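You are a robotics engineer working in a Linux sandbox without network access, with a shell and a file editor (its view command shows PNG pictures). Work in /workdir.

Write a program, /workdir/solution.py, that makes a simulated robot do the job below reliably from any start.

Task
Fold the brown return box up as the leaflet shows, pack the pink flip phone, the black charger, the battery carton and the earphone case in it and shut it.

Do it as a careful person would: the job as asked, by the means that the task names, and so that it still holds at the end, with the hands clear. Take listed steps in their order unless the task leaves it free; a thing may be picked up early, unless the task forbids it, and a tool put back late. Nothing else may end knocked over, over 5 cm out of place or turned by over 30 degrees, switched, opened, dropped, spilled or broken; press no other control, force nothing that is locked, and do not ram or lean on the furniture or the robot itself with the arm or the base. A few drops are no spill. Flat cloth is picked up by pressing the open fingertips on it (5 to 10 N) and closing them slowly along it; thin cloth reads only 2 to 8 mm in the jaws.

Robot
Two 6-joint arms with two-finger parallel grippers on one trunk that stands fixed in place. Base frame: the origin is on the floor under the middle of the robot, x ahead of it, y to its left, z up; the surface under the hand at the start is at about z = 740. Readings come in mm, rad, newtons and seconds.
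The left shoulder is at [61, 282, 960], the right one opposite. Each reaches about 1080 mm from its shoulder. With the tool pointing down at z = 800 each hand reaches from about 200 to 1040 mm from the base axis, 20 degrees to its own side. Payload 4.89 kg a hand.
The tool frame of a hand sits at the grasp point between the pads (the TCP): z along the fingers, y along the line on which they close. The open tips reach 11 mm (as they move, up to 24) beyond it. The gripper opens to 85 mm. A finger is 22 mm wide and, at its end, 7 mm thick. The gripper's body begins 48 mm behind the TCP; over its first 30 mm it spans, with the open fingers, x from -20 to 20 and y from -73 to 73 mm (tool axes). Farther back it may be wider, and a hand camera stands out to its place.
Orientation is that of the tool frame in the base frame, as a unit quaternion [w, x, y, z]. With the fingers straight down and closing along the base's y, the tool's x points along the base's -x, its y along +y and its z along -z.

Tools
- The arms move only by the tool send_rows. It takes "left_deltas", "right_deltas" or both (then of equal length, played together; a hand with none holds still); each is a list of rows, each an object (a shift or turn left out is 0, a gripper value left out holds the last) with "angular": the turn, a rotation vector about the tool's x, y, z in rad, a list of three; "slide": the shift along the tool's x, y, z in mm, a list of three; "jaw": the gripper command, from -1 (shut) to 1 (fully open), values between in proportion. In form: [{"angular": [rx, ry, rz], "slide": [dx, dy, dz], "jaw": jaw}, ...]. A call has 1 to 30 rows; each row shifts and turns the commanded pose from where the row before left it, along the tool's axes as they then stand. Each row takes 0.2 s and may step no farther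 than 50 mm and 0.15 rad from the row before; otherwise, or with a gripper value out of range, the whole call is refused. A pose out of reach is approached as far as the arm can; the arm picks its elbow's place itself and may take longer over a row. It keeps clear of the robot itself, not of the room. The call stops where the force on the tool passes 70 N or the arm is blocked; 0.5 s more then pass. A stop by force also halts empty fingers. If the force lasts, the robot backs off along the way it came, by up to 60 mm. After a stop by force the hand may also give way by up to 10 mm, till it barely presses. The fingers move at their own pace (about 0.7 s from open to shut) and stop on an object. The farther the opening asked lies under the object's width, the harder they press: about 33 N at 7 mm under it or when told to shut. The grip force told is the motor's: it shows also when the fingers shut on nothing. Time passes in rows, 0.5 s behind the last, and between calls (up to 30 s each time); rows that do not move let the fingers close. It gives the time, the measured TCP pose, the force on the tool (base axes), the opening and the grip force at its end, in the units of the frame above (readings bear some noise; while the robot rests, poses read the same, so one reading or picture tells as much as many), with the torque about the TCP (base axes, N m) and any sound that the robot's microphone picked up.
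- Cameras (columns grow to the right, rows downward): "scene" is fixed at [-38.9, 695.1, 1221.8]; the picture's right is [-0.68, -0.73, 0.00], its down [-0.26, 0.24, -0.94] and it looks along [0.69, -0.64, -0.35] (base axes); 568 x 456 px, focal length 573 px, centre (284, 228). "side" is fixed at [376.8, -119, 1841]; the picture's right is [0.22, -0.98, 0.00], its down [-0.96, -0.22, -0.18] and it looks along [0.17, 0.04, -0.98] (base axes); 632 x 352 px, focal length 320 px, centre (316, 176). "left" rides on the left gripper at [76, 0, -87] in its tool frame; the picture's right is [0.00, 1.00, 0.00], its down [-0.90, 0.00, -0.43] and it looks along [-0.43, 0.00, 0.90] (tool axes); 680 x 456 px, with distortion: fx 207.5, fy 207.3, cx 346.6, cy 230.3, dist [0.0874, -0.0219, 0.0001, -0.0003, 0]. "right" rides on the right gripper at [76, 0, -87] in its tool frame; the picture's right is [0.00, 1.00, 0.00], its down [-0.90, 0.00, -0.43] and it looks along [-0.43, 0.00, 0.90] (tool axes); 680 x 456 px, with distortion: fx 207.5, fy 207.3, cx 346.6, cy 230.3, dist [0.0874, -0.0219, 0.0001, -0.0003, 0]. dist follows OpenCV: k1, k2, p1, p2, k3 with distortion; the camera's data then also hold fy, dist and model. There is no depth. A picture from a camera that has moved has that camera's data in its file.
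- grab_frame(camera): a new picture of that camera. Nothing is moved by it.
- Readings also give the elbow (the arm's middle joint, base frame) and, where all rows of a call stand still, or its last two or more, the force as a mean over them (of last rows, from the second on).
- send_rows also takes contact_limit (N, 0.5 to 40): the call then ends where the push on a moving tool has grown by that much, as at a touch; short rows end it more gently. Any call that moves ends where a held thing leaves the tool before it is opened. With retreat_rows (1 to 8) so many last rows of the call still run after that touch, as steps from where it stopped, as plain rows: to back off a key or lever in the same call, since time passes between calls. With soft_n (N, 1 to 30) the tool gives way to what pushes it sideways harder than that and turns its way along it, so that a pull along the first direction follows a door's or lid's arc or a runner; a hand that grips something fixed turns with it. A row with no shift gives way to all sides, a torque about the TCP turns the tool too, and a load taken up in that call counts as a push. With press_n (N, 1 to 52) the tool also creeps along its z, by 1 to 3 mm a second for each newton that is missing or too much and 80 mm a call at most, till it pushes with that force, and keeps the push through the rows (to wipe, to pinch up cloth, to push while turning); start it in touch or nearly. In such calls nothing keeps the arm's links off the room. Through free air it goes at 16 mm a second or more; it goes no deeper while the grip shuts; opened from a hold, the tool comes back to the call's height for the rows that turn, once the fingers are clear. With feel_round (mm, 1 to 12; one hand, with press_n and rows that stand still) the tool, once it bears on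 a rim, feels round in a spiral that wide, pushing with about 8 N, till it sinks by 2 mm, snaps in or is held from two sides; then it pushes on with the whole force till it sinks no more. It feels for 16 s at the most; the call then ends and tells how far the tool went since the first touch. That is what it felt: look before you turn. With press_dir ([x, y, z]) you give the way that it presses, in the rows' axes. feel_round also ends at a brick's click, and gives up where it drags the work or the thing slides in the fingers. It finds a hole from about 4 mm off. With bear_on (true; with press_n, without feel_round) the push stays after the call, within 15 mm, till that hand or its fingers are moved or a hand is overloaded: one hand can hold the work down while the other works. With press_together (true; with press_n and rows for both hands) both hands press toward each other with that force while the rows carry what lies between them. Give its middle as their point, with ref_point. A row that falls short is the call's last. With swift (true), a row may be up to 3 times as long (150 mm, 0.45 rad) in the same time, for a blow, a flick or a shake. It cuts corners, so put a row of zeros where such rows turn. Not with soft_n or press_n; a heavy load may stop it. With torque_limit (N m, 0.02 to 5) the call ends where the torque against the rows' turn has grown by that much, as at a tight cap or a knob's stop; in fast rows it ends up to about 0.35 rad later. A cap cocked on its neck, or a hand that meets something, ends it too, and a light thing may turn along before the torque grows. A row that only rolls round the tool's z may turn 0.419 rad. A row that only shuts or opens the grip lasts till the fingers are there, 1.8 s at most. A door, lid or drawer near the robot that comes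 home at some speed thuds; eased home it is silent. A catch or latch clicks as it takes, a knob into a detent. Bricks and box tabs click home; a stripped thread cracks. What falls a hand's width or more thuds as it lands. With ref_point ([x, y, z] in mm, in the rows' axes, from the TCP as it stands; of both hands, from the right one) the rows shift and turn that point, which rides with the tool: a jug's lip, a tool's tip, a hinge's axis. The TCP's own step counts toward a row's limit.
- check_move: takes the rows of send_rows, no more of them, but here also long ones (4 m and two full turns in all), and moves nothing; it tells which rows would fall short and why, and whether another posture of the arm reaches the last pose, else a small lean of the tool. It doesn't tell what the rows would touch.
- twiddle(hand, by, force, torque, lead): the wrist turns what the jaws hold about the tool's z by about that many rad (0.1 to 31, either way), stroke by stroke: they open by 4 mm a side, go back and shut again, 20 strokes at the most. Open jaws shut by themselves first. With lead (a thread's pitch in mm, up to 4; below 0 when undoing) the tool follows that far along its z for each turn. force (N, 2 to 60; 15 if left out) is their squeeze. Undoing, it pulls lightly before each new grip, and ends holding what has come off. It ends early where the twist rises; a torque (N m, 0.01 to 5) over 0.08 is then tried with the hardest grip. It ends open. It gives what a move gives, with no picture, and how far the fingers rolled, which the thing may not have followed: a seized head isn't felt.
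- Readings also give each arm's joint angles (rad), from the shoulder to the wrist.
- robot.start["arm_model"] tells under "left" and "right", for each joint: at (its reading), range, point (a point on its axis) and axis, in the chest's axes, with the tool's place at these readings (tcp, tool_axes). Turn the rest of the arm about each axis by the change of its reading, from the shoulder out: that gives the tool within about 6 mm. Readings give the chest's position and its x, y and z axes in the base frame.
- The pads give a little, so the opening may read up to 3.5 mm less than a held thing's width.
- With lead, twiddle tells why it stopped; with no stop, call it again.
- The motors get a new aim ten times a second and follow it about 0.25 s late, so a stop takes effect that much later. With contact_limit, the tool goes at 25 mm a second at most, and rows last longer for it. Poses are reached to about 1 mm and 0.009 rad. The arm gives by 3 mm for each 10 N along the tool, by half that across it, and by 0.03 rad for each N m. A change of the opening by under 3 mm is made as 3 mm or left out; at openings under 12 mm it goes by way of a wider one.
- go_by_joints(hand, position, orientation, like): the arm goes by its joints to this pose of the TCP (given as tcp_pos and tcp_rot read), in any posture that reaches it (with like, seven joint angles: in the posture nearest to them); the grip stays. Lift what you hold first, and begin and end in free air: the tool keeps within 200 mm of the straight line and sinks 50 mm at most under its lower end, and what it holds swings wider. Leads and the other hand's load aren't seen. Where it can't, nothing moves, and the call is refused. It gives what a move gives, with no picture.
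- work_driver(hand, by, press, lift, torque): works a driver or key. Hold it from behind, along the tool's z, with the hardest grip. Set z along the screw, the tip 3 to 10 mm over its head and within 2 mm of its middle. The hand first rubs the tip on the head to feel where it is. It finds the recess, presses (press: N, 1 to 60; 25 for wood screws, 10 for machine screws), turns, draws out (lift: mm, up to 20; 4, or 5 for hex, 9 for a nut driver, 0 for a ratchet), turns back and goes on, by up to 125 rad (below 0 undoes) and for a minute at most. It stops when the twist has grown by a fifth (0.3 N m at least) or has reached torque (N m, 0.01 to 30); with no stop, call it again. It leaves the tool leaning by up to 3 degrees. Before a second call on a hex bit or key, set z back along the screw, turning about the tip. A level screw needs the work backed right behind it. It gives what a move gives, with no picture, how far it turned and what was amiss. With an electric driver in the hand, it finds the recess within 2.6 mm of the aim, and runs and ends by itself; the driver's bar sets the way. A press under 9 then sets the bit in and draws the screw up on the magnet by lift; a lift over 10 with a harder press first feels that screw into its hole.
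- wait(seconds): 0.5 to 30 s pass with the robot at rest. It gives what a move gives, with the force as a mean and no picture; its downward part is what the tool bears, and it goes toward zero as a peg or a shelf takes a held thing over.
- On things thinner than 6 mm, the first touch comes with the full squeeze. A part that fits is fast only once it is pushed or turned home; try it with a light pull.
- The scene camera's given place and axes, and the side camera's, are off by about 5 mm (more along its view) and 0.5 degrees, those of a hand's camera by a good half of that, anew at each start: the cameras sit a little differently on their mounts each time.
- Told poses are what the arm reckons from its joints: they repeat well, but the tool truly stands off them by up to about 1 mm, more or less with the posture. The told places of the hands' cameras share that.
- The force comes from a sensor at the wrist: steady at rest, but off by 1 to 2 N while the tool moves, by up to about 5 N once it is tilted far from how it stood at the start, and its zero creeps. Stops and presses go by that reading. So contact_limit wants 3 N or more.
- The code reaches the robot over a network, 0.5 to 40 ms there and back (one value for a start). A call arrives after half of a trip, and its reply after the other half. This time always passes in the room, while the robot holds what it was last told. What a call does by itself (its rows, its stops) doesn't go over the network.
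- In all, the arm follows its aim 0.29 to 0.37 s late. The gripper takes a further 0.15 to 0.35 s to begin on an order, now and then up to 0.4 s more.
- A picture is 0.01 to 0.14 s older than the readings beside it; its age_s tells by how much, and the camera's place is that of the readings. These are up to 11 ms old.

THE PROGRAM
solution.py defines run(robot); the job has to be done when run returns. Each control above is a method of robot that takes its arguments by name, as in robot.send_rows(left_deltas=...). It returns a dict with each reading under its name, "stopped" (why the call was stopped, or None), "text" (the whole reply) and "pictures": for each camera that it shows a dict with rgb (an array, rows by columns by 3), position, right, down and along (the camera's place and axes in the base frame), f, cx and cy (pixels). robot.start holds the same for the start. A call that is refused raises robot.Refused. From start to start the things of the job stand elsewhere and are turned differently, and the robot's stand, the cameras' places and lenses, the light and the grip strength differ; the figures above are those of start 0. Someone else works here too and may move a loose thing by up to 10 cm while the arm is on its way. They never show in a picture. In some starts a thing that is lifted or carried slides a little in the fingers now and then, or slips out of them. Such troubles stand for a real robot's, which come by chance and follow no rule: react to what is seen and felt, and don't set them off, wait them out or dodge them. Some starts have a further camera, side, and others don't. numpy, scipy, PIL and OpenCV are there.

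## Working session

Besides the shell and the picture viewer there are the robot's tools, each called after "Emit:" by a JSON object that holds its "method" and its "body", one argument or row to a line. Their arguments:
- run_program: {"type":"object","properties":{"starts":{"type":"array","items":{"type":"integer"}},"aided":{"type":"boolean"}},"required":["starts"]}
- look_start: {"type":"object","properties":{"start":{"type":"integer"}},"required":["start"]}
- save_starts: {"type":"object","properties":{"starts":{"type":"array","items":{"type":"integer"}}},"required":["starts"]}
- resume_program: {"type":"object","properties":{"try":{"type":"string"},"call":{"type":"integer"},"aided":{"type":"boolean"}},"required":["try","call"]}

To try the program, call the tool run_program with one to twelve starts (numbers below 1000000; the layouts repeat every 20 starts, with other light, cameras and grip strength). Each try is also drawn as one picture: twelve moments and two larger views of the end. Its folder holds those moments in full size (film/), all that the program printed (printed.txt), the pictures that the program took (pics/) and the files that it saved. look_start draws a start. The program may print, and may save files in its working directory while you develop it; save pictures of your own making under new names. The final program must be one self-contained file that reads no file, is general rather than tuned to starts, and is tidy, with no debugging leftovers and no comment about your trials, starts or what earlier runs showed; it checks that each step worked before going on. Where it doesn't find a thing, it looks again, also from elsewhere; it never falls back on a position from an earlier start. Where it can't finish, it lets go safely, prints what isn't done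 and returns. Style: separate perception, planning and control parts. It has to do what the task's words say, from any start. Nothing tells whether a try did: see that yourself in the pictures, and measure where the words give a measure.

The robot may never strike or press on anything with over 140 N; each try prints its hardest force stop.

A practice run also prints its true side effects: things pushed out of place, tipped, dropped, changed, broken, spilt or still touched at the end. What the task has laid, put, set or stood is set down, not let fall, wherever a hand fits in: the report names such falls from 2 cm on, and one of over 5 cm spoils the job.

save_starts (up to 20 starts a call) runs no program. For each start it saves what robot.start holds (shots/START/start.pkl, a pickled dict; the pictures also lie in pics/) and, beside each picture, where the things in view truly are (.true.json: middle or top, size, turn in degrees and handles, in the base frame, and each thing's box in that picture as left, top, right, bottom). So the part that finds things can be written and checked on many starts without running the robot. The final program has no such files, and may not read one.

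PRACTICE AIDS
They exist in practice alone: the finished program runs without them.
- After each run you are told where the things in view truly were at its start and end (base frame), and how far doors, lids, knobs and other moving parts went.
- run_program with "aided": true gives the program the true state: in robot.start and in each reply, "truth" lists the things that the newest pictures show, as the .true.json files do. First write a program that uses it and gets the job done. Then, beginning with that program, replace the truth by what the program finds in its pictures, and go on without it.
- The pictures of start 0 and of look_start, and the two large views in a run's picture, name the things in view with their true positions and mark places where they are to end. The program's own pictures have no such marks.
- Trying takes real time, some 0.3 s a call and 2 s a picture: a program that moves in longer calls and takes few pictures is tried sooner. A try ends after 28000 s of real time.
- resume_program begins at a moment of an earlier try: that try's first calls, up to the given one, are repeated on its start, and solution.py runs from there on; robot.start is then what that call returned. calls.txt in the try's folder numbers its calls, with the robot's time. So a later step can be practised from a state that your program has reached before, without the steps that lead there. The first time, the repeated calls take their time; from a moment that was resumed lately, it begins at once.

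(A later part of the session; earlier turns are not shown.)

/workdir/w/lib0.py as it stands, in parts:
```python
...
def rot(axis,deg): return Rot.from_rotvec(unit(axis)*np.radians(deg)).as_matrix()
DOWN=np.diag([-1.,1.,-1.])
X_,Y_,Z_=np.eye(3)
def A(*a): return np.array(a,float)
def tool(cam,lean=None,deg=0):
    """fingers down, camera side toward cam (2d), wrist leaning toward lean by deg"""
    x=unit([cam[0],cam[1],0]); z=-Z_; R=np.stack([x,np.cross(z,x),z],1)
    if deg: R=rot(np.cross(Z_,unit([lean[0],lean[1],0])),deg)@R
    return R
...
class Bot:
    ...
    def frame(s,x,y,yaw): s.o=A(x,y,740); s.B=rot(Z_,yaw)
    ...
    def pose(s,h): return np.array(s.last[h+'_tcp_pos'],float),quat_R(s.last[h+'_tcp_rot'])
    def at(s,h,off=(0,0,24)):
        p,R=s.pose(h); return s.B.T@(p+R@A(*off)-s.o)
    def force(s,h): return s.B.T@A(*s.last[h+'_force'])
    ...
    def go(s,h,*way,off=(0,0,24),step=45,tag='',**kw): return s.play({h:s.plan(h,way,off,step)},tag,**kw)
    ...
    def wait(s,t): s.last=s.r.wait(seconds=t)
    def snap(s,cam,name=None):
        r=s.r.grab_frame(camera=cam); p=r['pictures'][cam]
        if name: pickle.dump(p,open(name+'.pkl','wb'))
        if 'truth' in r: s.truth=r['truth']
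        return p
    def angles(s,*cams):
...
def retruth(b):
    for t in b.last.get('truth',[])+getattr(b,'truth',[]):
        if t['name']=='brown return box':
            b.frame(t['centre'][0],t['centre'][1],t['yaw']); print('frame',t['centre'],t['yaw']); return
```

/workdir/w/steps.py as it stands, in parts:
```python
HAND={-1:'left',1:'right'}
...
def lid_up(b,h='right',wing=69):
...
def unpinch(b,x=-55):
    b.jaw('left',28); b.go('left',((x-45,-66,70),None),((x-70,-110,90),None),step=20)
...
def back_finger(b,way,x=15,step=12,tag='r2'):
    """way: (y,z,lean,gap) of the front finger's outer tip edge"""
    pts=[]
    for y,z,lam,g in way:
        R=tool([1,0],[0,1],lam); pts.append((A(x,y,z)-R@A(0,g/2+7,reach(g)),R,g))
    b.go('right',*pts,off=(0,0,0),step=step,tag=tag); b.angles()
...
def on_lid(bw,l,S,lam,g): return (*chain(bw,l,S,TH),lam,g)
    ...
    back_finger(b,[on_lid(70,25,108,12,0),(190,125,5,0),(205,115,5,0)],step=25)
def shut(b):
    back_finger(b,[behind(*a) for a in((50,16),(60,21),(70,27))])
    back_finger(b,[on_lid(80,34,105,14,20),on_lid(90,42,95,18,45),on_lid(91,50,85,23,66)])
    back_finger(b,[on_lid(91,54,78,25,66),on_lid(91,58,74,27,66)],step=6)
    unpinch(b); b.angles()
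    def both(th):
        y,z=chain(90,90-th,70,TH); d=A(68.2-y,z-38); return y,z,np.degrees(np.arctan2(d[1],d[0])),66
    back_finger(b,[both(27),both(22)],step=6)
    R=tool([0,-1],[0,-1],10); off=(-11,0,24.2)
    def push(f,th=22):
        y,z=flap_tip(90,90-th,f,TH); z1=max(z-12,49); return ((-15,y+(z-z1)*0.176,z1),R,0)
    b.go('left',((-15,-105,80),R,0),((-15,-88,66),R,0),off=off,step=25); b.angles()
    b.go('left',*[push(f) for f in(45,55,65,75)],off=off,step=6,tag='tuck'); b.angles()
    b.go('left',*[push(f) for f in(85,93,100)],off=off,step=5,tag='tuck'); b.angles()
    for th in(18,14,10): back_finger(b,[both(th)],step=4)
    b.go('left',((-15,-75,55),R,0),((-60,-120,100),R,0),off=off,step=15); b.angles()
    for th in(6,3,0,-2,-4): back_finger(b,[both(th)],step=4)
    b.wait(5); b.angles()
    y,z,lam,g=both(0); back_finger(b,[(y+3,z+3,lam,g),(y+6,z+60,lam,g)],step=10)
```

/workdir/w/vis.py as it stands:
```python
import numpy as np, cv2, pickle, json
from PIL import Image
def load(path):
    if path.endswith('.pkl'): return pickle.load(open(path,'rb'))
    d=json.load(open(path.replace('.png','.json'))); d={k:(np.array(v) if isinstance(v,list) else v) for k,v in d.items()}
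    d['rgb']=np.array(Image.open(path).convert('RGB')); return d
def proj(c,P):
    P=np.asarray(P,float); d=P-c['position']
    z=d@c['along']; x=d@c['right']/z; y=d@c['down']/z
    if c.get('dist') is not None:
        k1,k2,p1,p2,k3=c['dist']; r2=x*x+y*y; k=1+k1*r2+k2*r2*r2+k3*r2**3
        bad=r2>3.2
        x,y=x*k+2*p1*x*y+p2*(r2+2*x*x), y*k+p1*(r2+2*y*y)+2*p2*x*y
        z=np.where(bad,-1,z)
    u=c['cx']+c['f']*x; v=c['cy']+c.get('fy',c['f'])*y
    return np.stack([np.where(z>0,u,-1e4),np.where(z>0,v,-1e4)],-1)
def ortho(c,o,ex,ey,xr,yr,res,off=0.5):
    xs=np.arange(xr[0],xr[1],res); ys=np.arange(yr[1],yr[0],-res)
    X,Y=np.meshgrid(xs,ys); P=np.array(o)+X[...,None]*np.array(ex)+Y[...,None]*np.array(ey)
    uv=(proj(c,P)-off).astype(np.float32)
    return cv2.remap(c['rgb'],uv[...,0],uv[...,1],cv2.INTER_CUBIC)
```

```bash
cd /workdir; cat > w/show.sh <<'EOF'
d=$(ls -d /workdir/runs/* | tail -1); echo $d; cat $d/printed.txt | grep -v '^got' | sed -E 's/ (fw|iw|lfe|rfe|wt|ls|rs|lbe|rbe)=(88|89|90|91|92)//g; s/array//; s/ +/ /g' | cut -c1-130
EOF
bash w/show.sh | head -50
```

```text
/workdir/runs/028_start9
 ANG 222.6 iw=87 llw=154 (([0.2, 1.4, 2. ]), -83.0, 0)
 ANG 225.2 iw=87 llw=89 (([0.2, 1.4, 2. ]), -83.0, 0)
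 ANG 252.2 iw=87 llw=89 rlw=157 (([0.3, 2.4, 2. ]), -83.0, 0)
 ANG 254.8 iw=87 llw=89 rlw=92 (([0.3, 2.4, 2. ]), -83.0, 0)
 ANG 276.4 iw=87 llw=89 lf=91 rlw=91 (([-3.3, -2.2, 2. ]), -85.0, 0)
 ANG 278.2 iw=87 llw=89 lf=45 rlw=91 (([-3.3, -2.2, 2. ]), -85.0, 0)
frame [631.0, -98.0, 742.0] -85.0
pinch l [-54.5 -63.3 34.3] e [ 0.5 -0.4 0.2] F [-0.9 -0.5 1.1] g 9.5
 ANG 287.2 lf=45 rlw=91 (([ -0.2, -59.2, 2. ]), -85.0, 0)
frame [572.0, -103.0, 742.0] -85.0
r2 r [ 15.9 276.4 67.4] e [ 0.9 -0.8 -1.4] F [-1. 0.3 0.2] g 0.0
 ANG 291.3 llw=89 lf=45 rlw=91 (([0., 0., 2.]), -85.0, 0)
r2 r [ 15.3 276.8 9.6] e [ 0.3 -0.3 -1.2] F [-0.5 1.8 0.9] g 0.0
 ANG 292.8 llw=89 lf=45 rlw=91 (([0., 0., 2.]), -85.0, 0)
r2 r [ 15.9 236.5 46.7] e [0.9 0.3 0.2] F [0.5 4.5 0.3] g 0.0
 ANG 295.1 bw=7 llw=89 l=9 lf=77 rlw=91 (([-0.2, -2. , 2. ]), -85.0, 0)
r2 r [ 16.4 166.6 119.6] e [ 1.5 -0.2 0.3] F [-1.2 2.1 1.4] g 0.0
 ANG 297.7 bw=5 llw=89 l=58 lf=61 rlw=91 (([-0.1, -1. , 2. ]), -85.0, 0)
r2 r [ 16.1 60.9 146.4] e [ 1.1 -0.5 -0.2] F [0.5 2.3 0.3] g 0.0
 ANG 300.6 llw=89 l=91 lf=50 rlw=91 (([-0.1, -1. , 2. ]), -85.0, 0)
r2 r [ 15.7 12.5 129. ] e [ 0.8 -0. -0.5] F [0.4 1. 0.2] g 0.0
 ANG 302.3 l=41 rlw=91 (([0., 0., 2.]), -85.0, 0)
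r2 r [ 16. 211.6 114.2] e [ 1.1 -0.4 -0.2] F [-0.2 1. -0.2] g 0.0
 ANG 308.3 llw=89 l=39 lf=46 rlw=91 (([0., 0., 2.]), -85.0, 0)
 ANG 308.3 llw=89 l=39 lf=46 rlw=91 (([0., 0., 2.]), -85.0, 0)
frame [572.0, -103.0, 742.0] -85.0
r2 r [ 16. 72.9 148.5] e [ 1.2 -1.2 -0.2] F [-0.2 0.8 -0.2] g 0.0
 ANG 311.9 l=39 lf=46 rlw=91 (([0., 0., 2.]), -85.0, 0)
r2 r [15.6 32.7 75.7] e [ 0.7 -1.6 -0.3] F [-0.3 -0.4 0.8] g 66.0
 ANG 314.6 l=39 rlw=91 (([0., 0., 2.]), -85.0, 0)
r2 r [15.2 34.2 58.1] e [ 0.3 -0.9 -0.3] F [ 0.3 -0. 0.7] g 66.0
 ANG 316.1 l=39 rlw=91 (([0., 0., 2.]), -85.0, 0)
 ANG 319.6 l=39 rlw=91 (([0., 0., 2.]), -85.0, 0)
r2 r [15.1 33.2 46.4] e [ 0.2 -1. -0.2] F [-0.7 0.3 0.4] g 66.0
 ANG 320.9 l=39 rlw=91 (([0., 0., 2.]), -85.0, 0)
 ANG 324.4 l=39 rlw=91 (([0., 0., 2.]), -85.0, 0)
tuck l [-14.7 -77.9 50.2] e [0.3 0.1 0.4] F [-0.3 0.6 -0.1] g 0.0
 ANG 326.7 l=39 rlw=91 (([0., 0., 2.]), -85.0, 0)
tuck l [-14.6 -65.4 47.4] e [ 0.4 -0.1 0.1] F [-0.4 0.3 0.5] g 0.0
 ANG 328.2 l=39 rlw=91 (([0., 0., 2.]), -85.0, 0)
r2 r [15.7 33.1 43.6] e [ 0.9 -0.9 -0.7] F [-0.3 0.8 -0.3] g 66.0
 ANG 329.1 l=39 rlw=91 (([0., 0., 2.]), -85.0, 0)
r2 r [15.4 33. 41.7] e [ 0.6 -1. -0.2] F [-0.3 0.6 0.4] g 66.0
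 ANG 330.0 l=39 rlw=91 (([0., 0., 2.]), -85.0, 0)
r2 r [15.8 33.9 39. ] e [ 1. -0.4 -0.5] F [-0.5 0.9 0.6] g 66.0
 ANG 330.9 l=39 rlw=91 (([0., 0., 2.]), -85.0, 0)
 ANG 333.2 l=39 rlw=91 (([0., 0., 2.]), -85.0, 0)
r2 r [15.1 34.2 36.6] e [ 0.3 -0.4 -0.5] F [-0.6 1. 0. ] g 66.0
 ANG 334.1 l=39 rlw=91 (([0., 0., 2.]), -85.0, 0)
```

```bash
cd /workdir; grep -n -E " 28[678]\.| 289\." runs/028_start9/calls.txt
python3 - <<'EOF'
s=open('w/steps.py').read()
a=s.index("def shut(b):"); b=s.index("    unpinch(b); b.angles()")
s=s[:a]+'''def shut(b):
    back_finger(b,[(170,230,10,0),(220,160,10,0),(220,92,10,0)],step=35)
    back_finger(b,[(184,92,12,0),(150,115,14,0),(110,131,14,0)])
    back_finger(b,[on_lid(91,5,95,14,0),on_lid(91,20,92,15,20),on_lid(91,35,88,18,45)])
    back_finger(b,[on_lid(91,46,82,23,66)],step=8)
    back_finger(b,[on_lid(91,52,78,25,66),on_lid(91,58,74,27,66)],step=6)
'''+s[b:]
open('w/steps.py','w').write(s)
EOF
cat > w/e15.py <<'EOF'
def run(robot):
    b=Bot(robot); b.frame(572,-103,-85)
    b.go('right',((140,200,120),tool([1,0])))
    lid_up(b,wing=91)
    p=b.at('right'); b.go('right',((p[0]+45,p[1]+20,p[2]),None),step=15); b.go('right',((120,150,230),tool([1,0])))
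    b.angles('side','scene'); retruth(b)
    shut(b)
    b.angles('side','scene'); b.wait(10); b.angles('side','left','right'); b.wait(30); b.angles('side','left','right')
EOF
cat w/lib0.py w/steps.py w/e15.py > solution.py
```

```text
166:166 287.2 s send_rows
167:167 287.2 s grab_frame
168:168 287.3 s grab_frame
```

Emit:
{"method": "resume_program", "body": {
  "try": "028_start9",
  "call": 168,
  "aided": true
}}

```text
start 9: the program ran to its end; ended at 408 s after 50 calls; force stops 0; side effects: none; picture: runs/029_start9/film.png
truly, at the start (base frame, mm): brown return box middle [629.0, -100.0, 741.0], turned -83.0 degrees; pink flip phone middle [537.0, 185.0, 749.0], turned -157.0 degrees; brown return box inside top [631.0, -100.0, 743.0], turned -83.0 degrees; black charger middle [765.0, 135.0, 751.0], turned -138.0 degrees; battery carton middle [707.0, -326.0, 748.0], turned -56.0 degrees; earphone case middle [620.0, -394.0, 750.0], turned -144.0 degrees; brown return box left back ear middle [702.0, 23.0, 741.0], turned to 0.0 degrees (shut 90.0, open 0.0); brown return box left lid wing middle [788.0, 24.0, 741.0], turned to 0.0 degrees (shut 90.0, open 0.0); brown return box left side middle [615.0, 12.0, 741.0], turned to 0.0 degrees (shut 90.0, open 0.0); brown return box right front ear middle [554.0, -224.0, 741.0], turned to -0.0 degrees (shut 90.0, open 0.0); brown return box right side middle [644.0, -213.0, 741.0], turned to 0.0 degrees (shut 90.0, open 0.0); brown return box left front ear middle [525.0, 0.0, 741.0], turned to -0.0 degrees (shut 90.0, open 0.0); leaflet middle [1037.0, 152.0, 873.0], turned -89.0 degrees; brown return box back wall middle [717.0, -89.0, 741.0], turned to -0.0 degrees (shut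 90.0, open 0.0); blue charging lead middle [756.0, 485.0, 742.0]; brown return box right back ear middle [731.0, -201.0, 741.0], turned to 0.0 degrees (shut 90.0, open 0.0)
truly, at the end (base frame, mm): brown return box middle [568.0, -103.0, 741.0], turned -90.0 degrees; pink flip phone middle [537.0, 185.0, 749.0], turned -157.0 degrees; brown return box inside top [570.0, -103.0, 743.0], turned -90.0 degrees; black charger middle [765.0, 135.0, 751.0], turned -138.0 degrees; battery carton middle [707.0, -326.0, 748.0], turned -56.0 degrees; earphone case middle [620.0, -394.0, 750.0], turned -144.0 degrees; brown return box wall top middle [505.0, -103.0, 785.0], turned to 90.1 degrees (shut 90.0, open 0.0); brown return box front wall middle [501.0, -103.0, 763.0], turned to 89.3 degrees (shut 90.0, open 0.0); brown return box inner wall middle [509.0, -103.0, 763.0], turned to 89.0 degrees (shut 90.0, open 0.0); brown return box lid flap middle [513.0, -103.0, 761.0], turned to 83.7 degrees (shut 90.0, open 0.0); brown return box lid middle [575.0, -103.0, 781.0], turned to 95.8 degrees (shut 90.0, open 0.0); brown return box back wall middle [636.0, -103.0, 763.0], turned to 87.2 degrees (shut 90.0, open 0.0); brown return box right front ear middle [505.0, -168.0, 763.0], turned to 89.5 degrees (shut 90.0, open 0.0); brown return box right lid wing middle [574.0, -190.0, 765.0], turned to 90.0 degrees (shut 90.0, open 0.0); brown return box right side middle [569.0, -195.0, 763.0], turned to 89.9 degrees (shut 90.0, open 0.0); brown return box left side middle [568.0, -12.0, 763.0], turned to 89.7 degrees (shut 90.0, open 0.0)
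truly, parts that move: brown return box left back ear turns from 90 (shut) to 0 (open) degrees: 0 at the start, 0 to 91.5 on the way, 89.3 at the end; brown return box left lid wing turns from 90 (shut) to 0 (open) degrees: 0 at the start, 0 to 156 on the way, 89.4 at the end; brown return box left side turns from 90 (shut) to 0 (open) degrees: 0 at the start, 0 to 89.7 on the way, 89.7 at the end; brown return box right front ear turns from 90 (shut) to 0 (open) degrees: -0 at the start, -0 to 89.5 on the way, 89.5 at the end; brown return box right side turns from 90 (shut) to 0 (open) degrees: 0 at the start, 0 to 89.9 on the way, 89.9 at the end; brown return box left front ear turns from 90 (shut) to 0 (open) degrees: -0 at the start, -0 to 90 on the way, 89.5 at the end; brown return box back wall turns from 90 (shut) to 0 (open) degrees: -0 at the start, -0.2 to 90.6 on the way, 87.2 at the end; brown return box right back ear turns from 90 (shut) to 0 (open) degrees: 0 at the start, 0 to 90.7 on the way, 89.3 at the end
] e [-0.1 -0.2 -0.7] F [ 0.3 -2.8 -0.1] g 0.0
  ANG 348.0 bw=90 fw=89 iw=89 lbe=91 lfe=90 l=68 lf=73 rbe=91 rlw=90 wt=90 (array([0., 0., 1.]), -89.0, 0)
tuck l [-15.  -66.6  45.7] e [ 0.1 -1.1 -1.5] F [-0.  -3.8 -0.3] g 0.0
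  ANG 349.5 bw=90 fw=89 iw=89 lbe=91 lfe=90 l=67 lf=93 rbe=91 rlw=90 wt=90 (array([0.1, 1. , 1. ]), -90.0, 0)
r2 r [15.7 34.9 48.4] e [0.8 1.1 4.1] F [-1.5  4.   8.9] g 68.3
  ANG 350.4 bw=89 fw=89 iw=89 lbe=91 lfe=90 l=70 lf=94 rbe=91 rlw=90 wt=90 (array([0.1, 1. , 1. ]), -90.0, 0)
r2 r [15.4 35.1 44.8] e [0.4 1.1 2.9] F [-1.1  3.5  5.8] g 67.2
  ANG 351.5 bw=89 fw=89 iw=89 lbe=91 lfe=90 l=75 lf=98 rbe=91 rlw=90 wt=90 (array([0.1, 1. , 1. ]), -90.0, 0)
r2 r [15.5 35.3 41.7] e [0.6 1.2 2.2] F [-0.7  3.9  4.7] g 67.2
  ANG 352.4 bw=88 fw=89 iw=89 lbe=91 lfe=90 l=80 lf=94 rbe=91 rlw=90 wt=90 (array([0.1, 1. , 1. ]), -90.0, 0)
  ANG 354.0 bw=86 fw=89 iw=89 lbe=90 lfe=90 l=84 lf=91 rbe=89 rlw=90 wt=90 (array([-0.3, -4. ,  1. ]), -90.0, 0)
r2 r [15.3 35.1 40. ] e [0.4 0.7 2.8] F [-0.1  0.6  4.2] g 66.5
  ANG 354.9 bw=86 fw=89 iw=89 lbe=89 lfe=90 l=86 lf=90 rbe=89 rlw=90 wt=90 (array([-0.3, -4. ,  1. ]), -90.0, 0)
r2 r [15.5 35.  37.9] e [0.7 0.3 2.5] F [-1.   1.3  3.3] g 66.5
  ANG 355.8 bw=87 fw=89 iw=89 lbe=89 lfe=90 l=89 lf=89 rbe=89 rlw=90 wt=90 (array([-0.3, -3. ,  1. ]), -90.0, 0)
r2 r [15.5 35.4 36.4] e [0.6 0.2 2.6] F [-1.  -0.6  2.3] g 66.5
  ANG 356.7 bw=87 fw=89 iw=89 lbe=89 lfe=90 l=92 lf=87 rbe=89 rlw=90 wt=90 (array([-0.3, -3. ,  1. ]), -90.0, 0)
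r2 r [15.3 35.8 34.5] e [0.4 0.1 1.9] F [-0.6  0.8  1.9] g 66.5
  ANG 357.6 bw=87 fw=89 iw=89 lbe=89 lfe=90 l=94 lf=85 rbe=89 rlw=90 wt=90 (array([-0.3, -3. ,  1. ]), -90.0, 0)
r2 r [15.3 36.2 34.1] e [0.4 0.1 2.6] F [ 0.3 -0.1  2.9] g 66.8
  ANG 358.5 bw=87 fw=89 iw=89 lbe=89 lfe=90 l=96 lf=84 rbe=89 rlw=90 wt=90 (array([-0.3, -3. ,  1. ]), -90.0, 0)
  ANG 364.1 bw=87 fw=89 iw=89 lbe=89 lfe=90 l=96 lf=84 rbe=89 rlw=90 wt=90 (array([-0.3, -3. ,  1. ]), -90.0, 0)
r2 r [16.1 41.6 94.7] e [1.2 0.3 1. ] F [-0.5  0.1 -0.4] g 66.0
  ANG 366.2 bw=87 fw=89 iw=89 lbe=89 lfe=90 l=96 lf=84 rbe=89 rlw=90 wt=90 (array([-0.3, -3. ,  1. ]), -90.0, 0)
  ANG 366.2 bw=87 fw=89 iw=89 lbe=89 lfe=90 l=96 lf=84 rbe=89 rlw=90 wt=90 (array([-0.3, -3. ,  1. ]), -90.0, 0)
  ANG 376.8 bw=87 fw=89 iw=89 lbe=89 lfe=90 ls=90 l=96 lf=84 rbe=89 rfe=90 rlw=90 rs=90 wt=90 (array([-0.3, -3. ,  1. ]), -90.0, 0)
  ANG 407.5 bw=87 fw=89 iw=89 ls=90 l=96 lf=84 rfe=90 rlw=90 rs=90 wt=90 (array([-0.3, -3. ,  1. ]), -90.0, 0)
```

```bash
cd /workdir; bash w/show.sh | head -36
```

```text
/workdir/runs/029_start9
wing r [ 87.2 189.1 15.6] e [-0. -0.9 0.4] F [-1.9 -0.3 0.4] g 3.2
 ANG 298.6 lf=45 rlw=91 (([0., 0., 2.]), -85.0, 0)
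lift r [ 88. 125.6 111.4] e [ 0.6 -0.3 0.9] F [-0.5 4.2 -1.7] g 2.7
 ANG 301.5 l=6 lf=45 rlw=91 (([ 0.8, -2.1, 4. ]), -86.0, 2)
 ANG 306.8 bw=15 rlw=90 (([0., 0., 2.]), -85.0, 0)
under r [ 81.8 188.6 9.2] e [ 0.7 -0.5 0.4] F [-3.1 -0.2 -0.2] g 0.0
 ANG 312.2 l=-2 lf=45 rlw=90 (([0., 0., 2.]), -85.0, 0)
rod r [ 81.9 147. 78.3] e [0.7 0.6 1.1] F [-2.2 0.5 0.5] g 0.0
 ANG 314.9 l=7 lf=45 rlw=90 (([0., 0., 3.]), -85.0, 1)
rod r [82.2 67.7 88.8] e [1. 0.1 0.8] F [-3. 3.3 2. ] g 0.0
 ANG 317.3 llw=89 l=10 rlw=90 (([ 0.8, -2.1, 2. ]), -86.0, 0)
 ANG 325.6 bw=41 lf=45 rlw=90 (([-0.1, -1. , 2. ]), -85.0, 0)
frame [571.0, -103.0, 742.0] -85.0
r2 r [ 16. 226.7 91.3] e [ 0.9 -0.2 0.5] F [0.7 1.2 0.6] g 0.0
 ANG 328.8 llw=89 lf=45 rlw=90 (([0.1, 1. , 2. ]), -85.0, 0)
r2 r [ 15.5 116.8 129.2] e [ 0.5 -0.1 -0.1] F [-0.5 0.9 0.6] g 0.0
 ANG 331.7 llw=89 l=4 lf=47 rlw=90 (([0.1, 1. , 2. ]), -85.0, 0)
r2 r [ 16. 42.1 105.5] e [1.1 0.1 1.6] F [-0. 2. 3.2] g 45.2
 ANG 334.2 bw=91 llw=96 l=35 lf=45 rlw=90 (([0., 0., 2.]), -85.0, 0)
r2 r [15.3 40.7 80.7] e [0.3 0.3 2.3] F [-0.6 1. 4.6] g 66.5
 ANG 335.7 bw=91 llw=110 l=46 lf=45 rlw=90 (([0., 0., 2.]), -85.0, 0)
r2 r [15.2 36.4 65.6] e [0.2 1.6 7. ] F [ 1.4 3.1 17.5] g 68.9
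 ANG 337.2 bw=89 llw=120 l=55 rlw=90 (([0., 0., 1.]), -85.0, 0)
 ANG 340.8 bw=91 llw=89 l=60 lf=45 rlw=90 (([0.3, 3. , 1. ]), -89.0, 0)
r2 r [15.6 33.9 48.3] e [ 0.6 -0.3 1.7] F [-0.4 1.5 2.5] g 66.5
 ANG 342.1 bw=91 llw=89 l=67 lf=45 rlw=90 (([ 0.9, -1.1, 1. ]), -89.0, 0)
 ANG 345.6 bw=91 l=68 lf=45 rlw=90 (([ 0.9, -1.1, 1. ]), -89.0, 0)
tuck l [-15.2 -78.2 49.1] e [-0.1 -0.2 -0.7] F [ 0.3 -2.8 -0.1] g 0.0
 ANG 348.0 bw=90 l=68 lf=73 rlw=90 (([0., 0., 1.]), -89.0, 0)
tuck l [-15. -66.6 45.7] e [ 0.1 -1.1 -1.5] F [-0. -3.8 -0.3] g 0.0
 ANG 349.5 bw=90 l=67 lf=93 rlw=90 (([0.1, 1. , 1. ]), -90.0, 0)
r2 r [15.7 34.9 48.4] e [0.8 1.1 4.1] F [-1.5 4. 8.9] g 68.3
 ANG 350.4 bw=89 l=70 lf=94 rlw=90 (([0.1, 1. , 1. ]), -90.0, 0)
r2 r [15.4 35.1 44.8] e [0.4 1.1 2.9] F [-1.1 3.5 5.8] g 67.2
 ANG 351.5 bw=89 l=75 lf=98 rlw=90 (([0.1, 1. , 1. ]), -90.0, 0)
```

View /workdir/runs/029_start9/film.png

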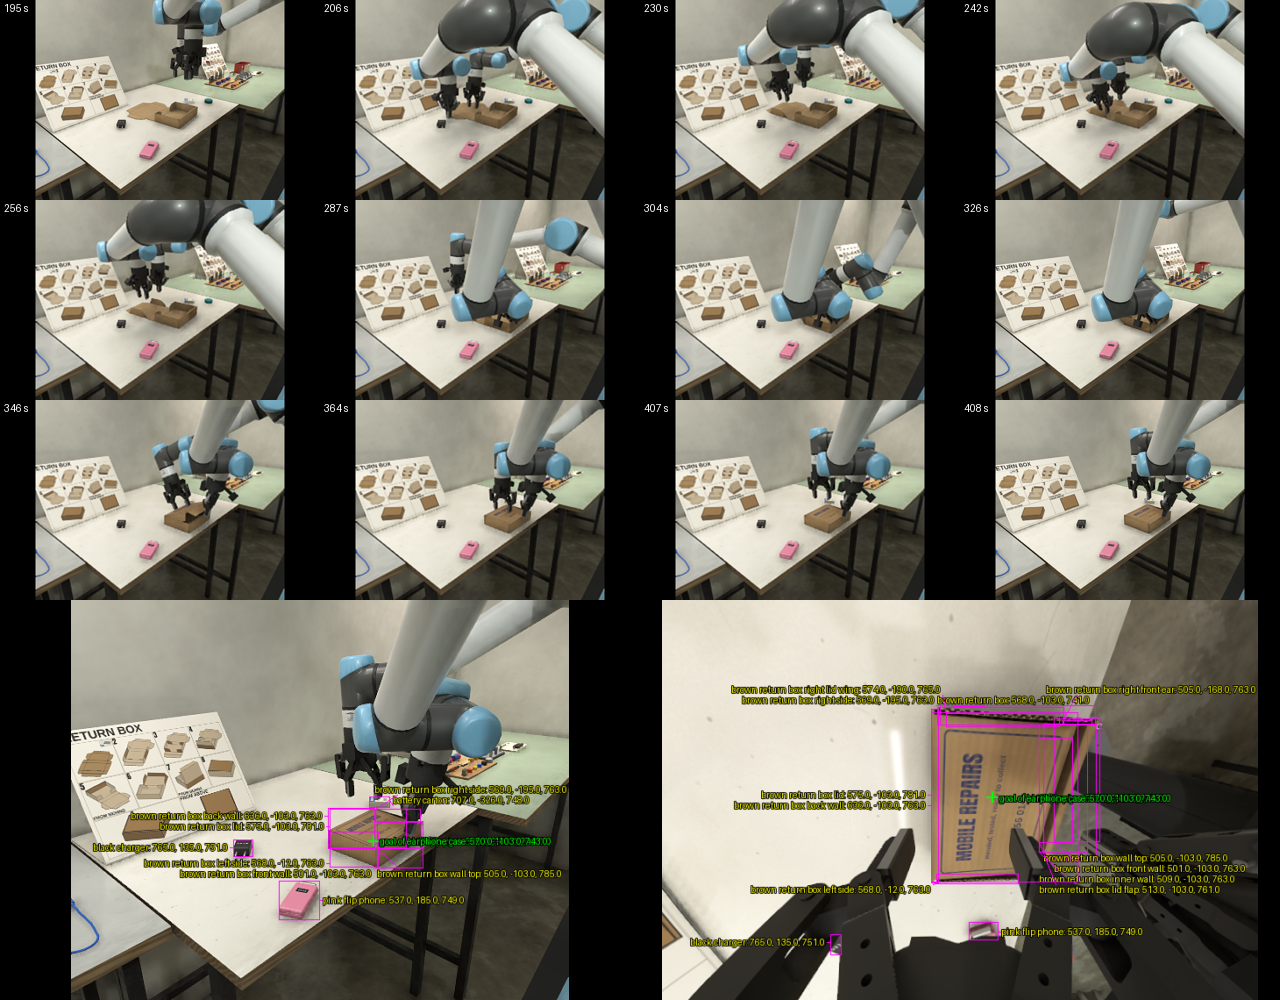

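```bash
cd /workdir; cat > w/t4.py <<'EOF'
import sys; sys.path.insert(0,'w')
from vis import *
ims=[]
for i in range(20):
    S=pickle.load(open(f'shots/{i}/start.pkl','rb'))
    o={k:ortho({kk:(np.array(v) if isinstance(v,list) else v) for kk,v in c.items()},[0,0,740],[0,-1,0],[1,0,0],(-650,650),(250,1150),3.3) for k,c in S['pictures'].items()}
    im=o['side'] if 'side' in o else o['scene']
    im=im.copy()
    for x in range(300,1150,100): cv2.line(im,(0,int((1150-x)/3.3)),(6,int((1150-x)/3.3)),(255,0,0),1)
    cv2.putText(im,str(i),(10,20),0,0.7,(255,0,0),2); ims.append(im)
cv2.imwrite('w/a.png',np.vstack([np.hstack(ims[r*4:r*4+4]) for r in range(5)])[...,::-1])
EOF
python3 w/t4.py
```

```text
(no output)
```

View /workdir/w/a.png

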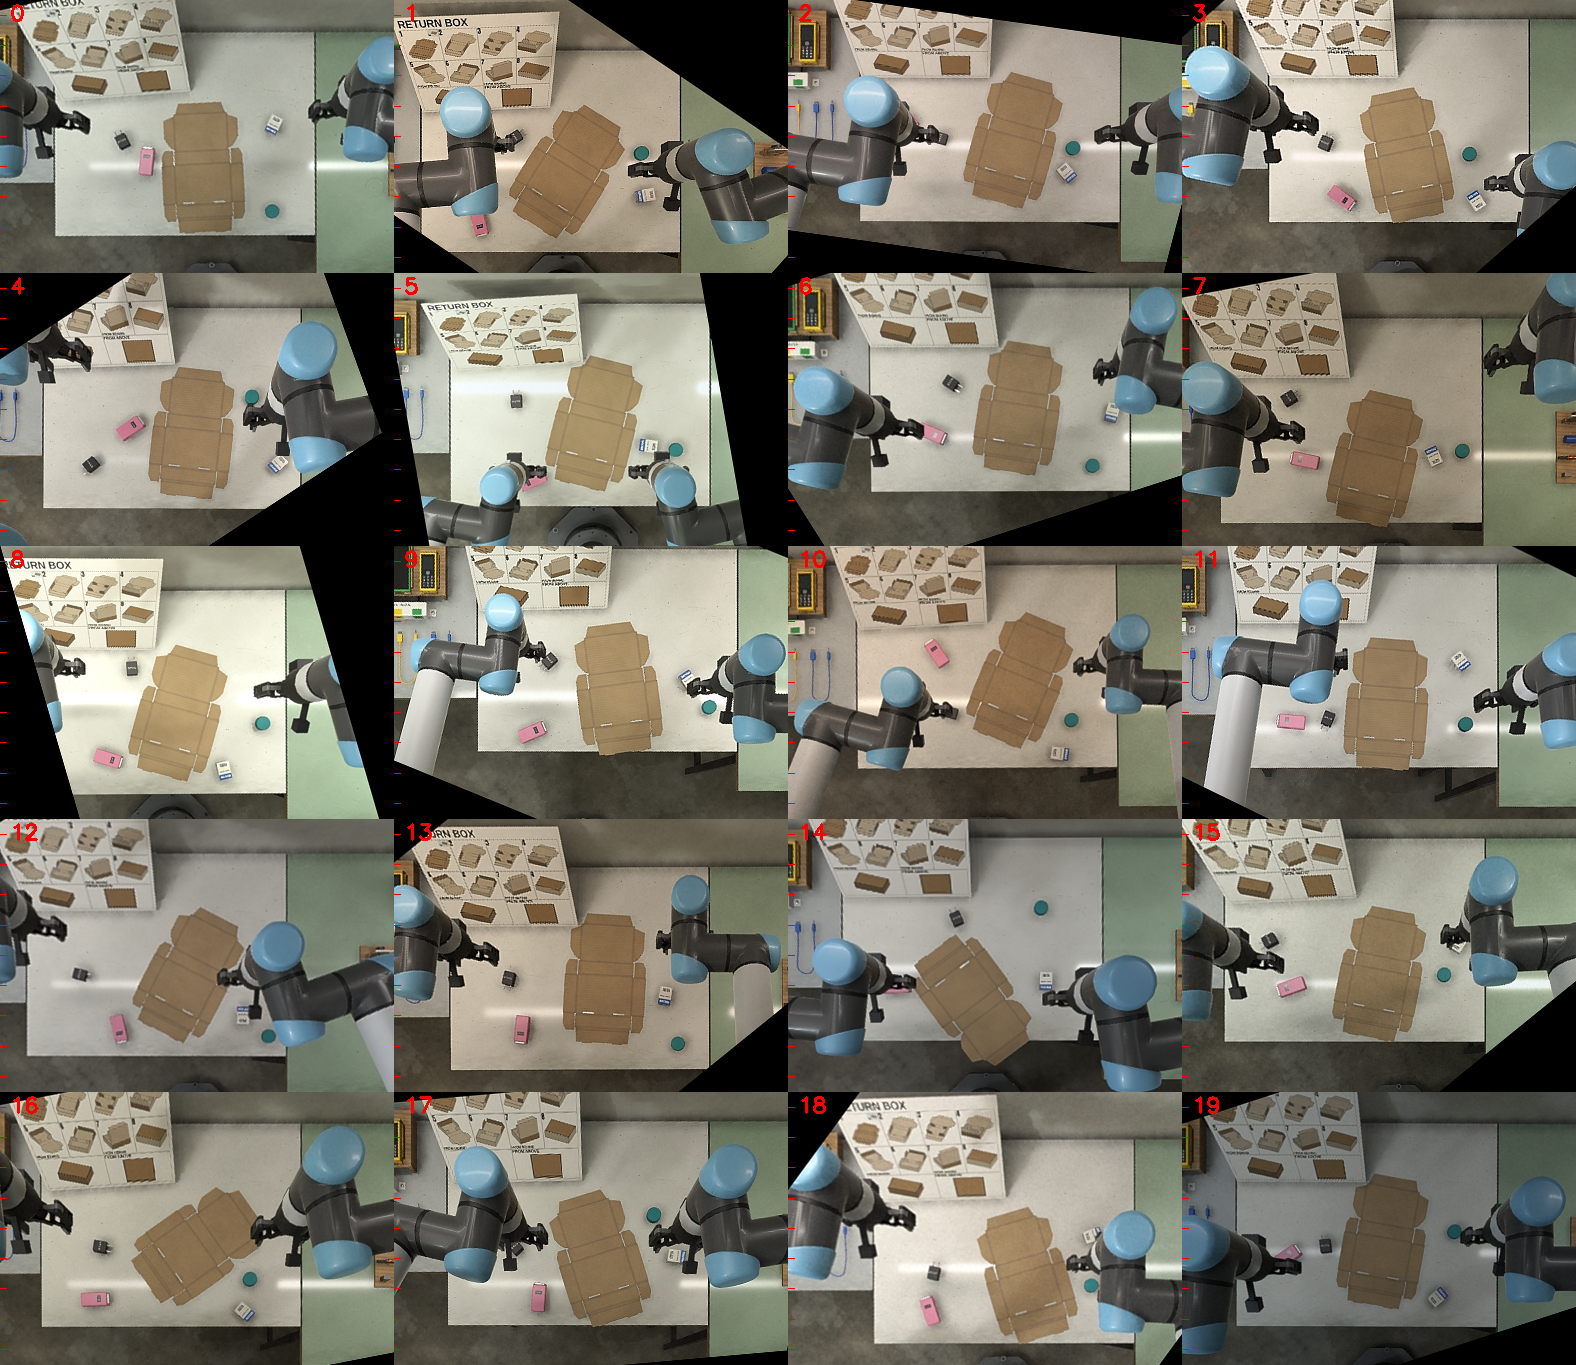

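```bash
cd /workdir; ls runs/029_start9/pics | head -8; cat runs/029_start9/pics/$(ls runs/029_start9/pics | grep -E 'left.json' | head -1); echo; ls -la --time-style=full-iso runs/027_start2*/printed.txt | awk '{print $7,$9}'; python3 - <<'EOF'
import pickle
for i in range(20):
    S=pickle.load(open(f'/workdir/shots/{i}/start.pkl','rb'))
    print(i,[round(v) for v in S['left_tcp_pos']],[round(v) for v in S['right_tcp_pos']],[round(v) for v in S['chest position']],list(S['pictures']), S['pictures']['left']['rgb'].shape, round(S['pictures']['left']['f']),round(S['pictures']['right']['f']))
print({k:(v if k!='rgb' else 0) for k,v in S['pictures']['left'].items()})
print(S['text'][-600:])
EOF
```

```text
209_left.json
209_left.png
228_side.json
228_side.png
229_scene.json
229_scene.png
254_side.json
254_side.png
{"position": [493.8, 71.0, 820.1], "right": [0.996, 0.0898, 0.0015], "down": [0.0427, -0.4879, 0.8718], "along": [0.079, -0.8683, -0.4897], "f": 207.5, "cx": 346.6, "cy": 230.3, "fy": 207.3, "dist": [0.0874, -0.0219, 0.0001, -0.0003, 0], "model": "radial", "age_s": 0.032}
22:13:00.647359608 runs/027_start21/printed.txt
22:12:55.559359422 runs/027_start22/printed.txt
22:13:06.707359830 runs/027_start23/printed.txt
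22:13:13.123360064 runs/027_start24/printed.txt
22:12:52.003359292 runs/027_start25/printed.txt
22:12:54.199359373 runs/027_start26/printed.txt
0 [637, 290, 1018] [668, -374, 1000] [0, 0, 960] ['scene', 'right', 'left', 'side'] (456, 680, 3) 208 208
1 [606, 332, 1034] [554, -86, 998] [0, 0, 960] ['scene', 'right', 'left', 'side'] (456, 680, 3) 208 208
2 [636, 193, 1023] [642, -314, 1007] [0, 0, 960] ['scene', 'right', 'left', 'side'] (456, 680, 3) 208 208
3 [631, 163, 1061] [505, -354, 1025] [0, 0, 960] ['scene', 'right', 'left', 'side'] (456, 680, 3) 208 208
4 [704, 308, 999] [525, -198, 1075] [0, 0, 960] ['scene', 'right', 'left', 'side'] (456, 680, 3) 208 208
5 [528, 190, 983] [535, -168, 1048] [0, 0, 960] ['scene', 'right', 'left', 'side'] (456, 680, 3) 208 208
6 [541, 146, 1012] [687, -404, 982] [0, 0, 960] ['scene', 'right', 'left', 'side'] (456, 680, 3) 208 208
7 [517, 217, 1053] [671, -325, 1058] [0, 0, 960] ['scene', 'right', 'left', 'side'] (456, 680, 3) 208 208
8 [662, 398, 1038] [608, -129, 1041] [0, 0, 960] ['scene', 'right', 'left', 'side'] (456, 680, 3) 208 208
9 [699, 199, 985] [582, -293, 1079] [0, 0, 960] ['scene', 'right', 'left', 'side'] (456, 680, 3) 208 208
10 [542, 143, 1056] [667, -315, 988] [0, 0, 960] ['scene', 'right', 'left', 'side'] (456, 680, 3) 208 208
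11 [594, 217, 1081] [509, -234, 1064] [0, 0, 960] ['scene', 'right', 'left', 'side'] (456, 680, 3) 208 208
12 [658, 378, 1066] [550, -104, 1058] [0, 0, 960] ['scene', 'right', 'left', 'side'] (456, 680, 3) 208 208
13 [562, 230, 1077] [612, -295, 1017] [0, 0, 960] ['scene', 'right', 'left', 'side'] (456, 680, 3) 208 208
14 [571, 234, 985] [523, -202, 1068] [0, 0, 960] ['scene', 'right', 'left', 'side'] (456, 680, 3) 208 208
15 [593, 265, 988] [657, -253, 978] [0, 0, 960] ['scene', 'right', 'left', 'side'] (456, 680, 3) 208 208
16 [542, 340, 1080] [530, -182, 1042] [0, 0, 960] ['scene', 'right', 'left', 'side'] (456, 680, 3) 208 208
17 [534, 171, 990] [520, -210, 1012] [0, 0, 960] ['scene', 'right', 'left', 'side'] (456, 680, 3) 208 208
18 [603, 172, 1077] [517, -304, 1018] [0, 0, 960] ['scene', 'right', 'left', 'side'] (456, 680, 3) 208 208
19 [517, 218, 1053] [596, -283, 999] [0, 0, 960] ['scene', 'right', 'left', 'side'] (456, 680, 3) 208 208
{'position': array([ 440.2,  218.5, 1138.3]), 'right': array([-8.e-04,  1.e+00, -2.e-04]), 'down': array([9.035e-01, 8.000e-04, 4.286e-01]), 'along': array([ 4.286e-01,  2.000e-04, -9.035e-01]), 'f': 207.5, 'cx': 346.6, 'cy': 230.3, 'fy': 207.3, 'dist': array([ 0.0874, -0.0219,  0.0001, -0.0003,  0.    ]), 'model': 'radial', 'age_s': 0.109, 'rgb': 0}
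.0, 1.0, 0.0]
left_force: [0.0, 0.0, 0.0]
left_moment: [0.0, 0.0, 0.0]
left_finger_gap: 85.2
left_grip_force: 0.1
left_joint angles: [0.147, 0.0, 0.0, 1.803, 1.803, 1.571, 0.147]
left_elbow: [59.2, 413.1, 1385.0]
right_tcp_pos: [596.2, -283.0, 999.1]
right_tcp_rot: [-0.001, 0.0, 1.0, 0.001]
right_force: [0.0, 0.0, 0.0]
right_moment: [0.0, 0.0, 0.0]
right_finger_gap: 85.2
right_grip_force: 0.1
right_joint angles: [0.005, 0.166, 0.0, 1.765, 1.929, 1.569, 0.005]
right_elbow: [130.0, -412.8, 1378.9]
chest position: [-0.1, -0.1, 960.0]
chest axes: [[1.0, 0.0, 0.0], [0.0, 1.0, 0.0], [0.0, 0.0, 1.0]]
```

```bash
cd /workdir; cat > w/e16.py <<'EOF'
def keep(b,h,name):
    p=b.snap(h); p=dict(p); p['gap']=b.last[h+'_finger_gap']; p['tcp']=b.pose(h); p['hand']=h; p['truth']=b.truth
    pickle.dump(p,open(name+'.pkl','wb'))
def find(b,name):
    for c in ('side','scene'):
        try: b.snap(c)
        except Exception: continue
        for t in b.truth:
            if t['name']==name: return t
def run(robot):
    b=Bot(robot); b.v=False; O=(0,0,0); R=DOWN
    for k,x in enumerate((470,700)):
        b.both([((x,200,1050),R,85)],[((x,-200,1050),R,85)],off=O)
        keep(b,'left',f'sl{k}'); keep(b,'right',f'sr{k}')
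    t=find(b,'brown return box'); c=A(*t['centre'][:2],0); yaw=t['yaw']
    for s,h in HAND.items():
        for k,(cam,d,z) in enumerate((([-1,0],(0,0),900),([0,-s],(50,-s*10),880),([0,s],(40,s*10),940))):
            b.go(h,(c+A(d[0],d[1],z),tool(cam),85),off=O); keep(b,h,f'c{h[0]}{k}')
        b.go(h,((600,-s*300,1000),DOWN),off=O)
    for n,h in(('pink flip phone','left'),('black charger','left'),('battery carton','right'),('earphone case','right')):
        t=find(b,n)
        if t is None: continue
        p=A(*t['centre'][:2],0)
        b.go(h,(p+A(50,0,880),DOWN),off=O); keep(b,h,'i'+n[:3]+'0')
        b.go(h,(p+A(0,0,820),DOWN),off=O); keep(b,h,'i'+n[:3]+'1')
    b.both([((600,250,900),DOWN,0)],[((600,-250,900),DOWN,0)],off=O)
    d=(-90-yaw+180)%360-180; n=int(np.ceil(abs(d)/55))
    for k in range(n):
        def P(s,a,z): return (c+rot(Z_,a)@A(0,-s*85,z),DOWN,0)
        a0,a1=-d/n/2,d/n/2
        b.both([P(-1,a0,780)],[P(1,a0,780)]); b.both([P(-1,a0,746),P(-1,a0,746)],[P(1,a0,746),P(1,a0,746)],step=15); b.both([P(-1,a0,739)],[P(1,a0,739)],step=4)
        f0=(b.force('left')[2],b.force('right')[2])
        b.both([P(-1,a,739) for a in np.linspace(a0,a1,7)],[P(1,a,739) for a in np.linspace(a0,a1,7)],step=12)
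        f1=(b.force('left'),b.force('right'))
        b.both([P(-1,a1,780)],[P(1,a1,780)],step=20)
        t=find(b,'brown return box'); print(round(yaw+d/n*(k+1)),t and (t['yaw'],A(*t['centre'])-c),np.round(f0),*f1)
EOF
cat w/lib0.py w/steps.py w/e16.py > solution.py
```

```text
(no output)
```

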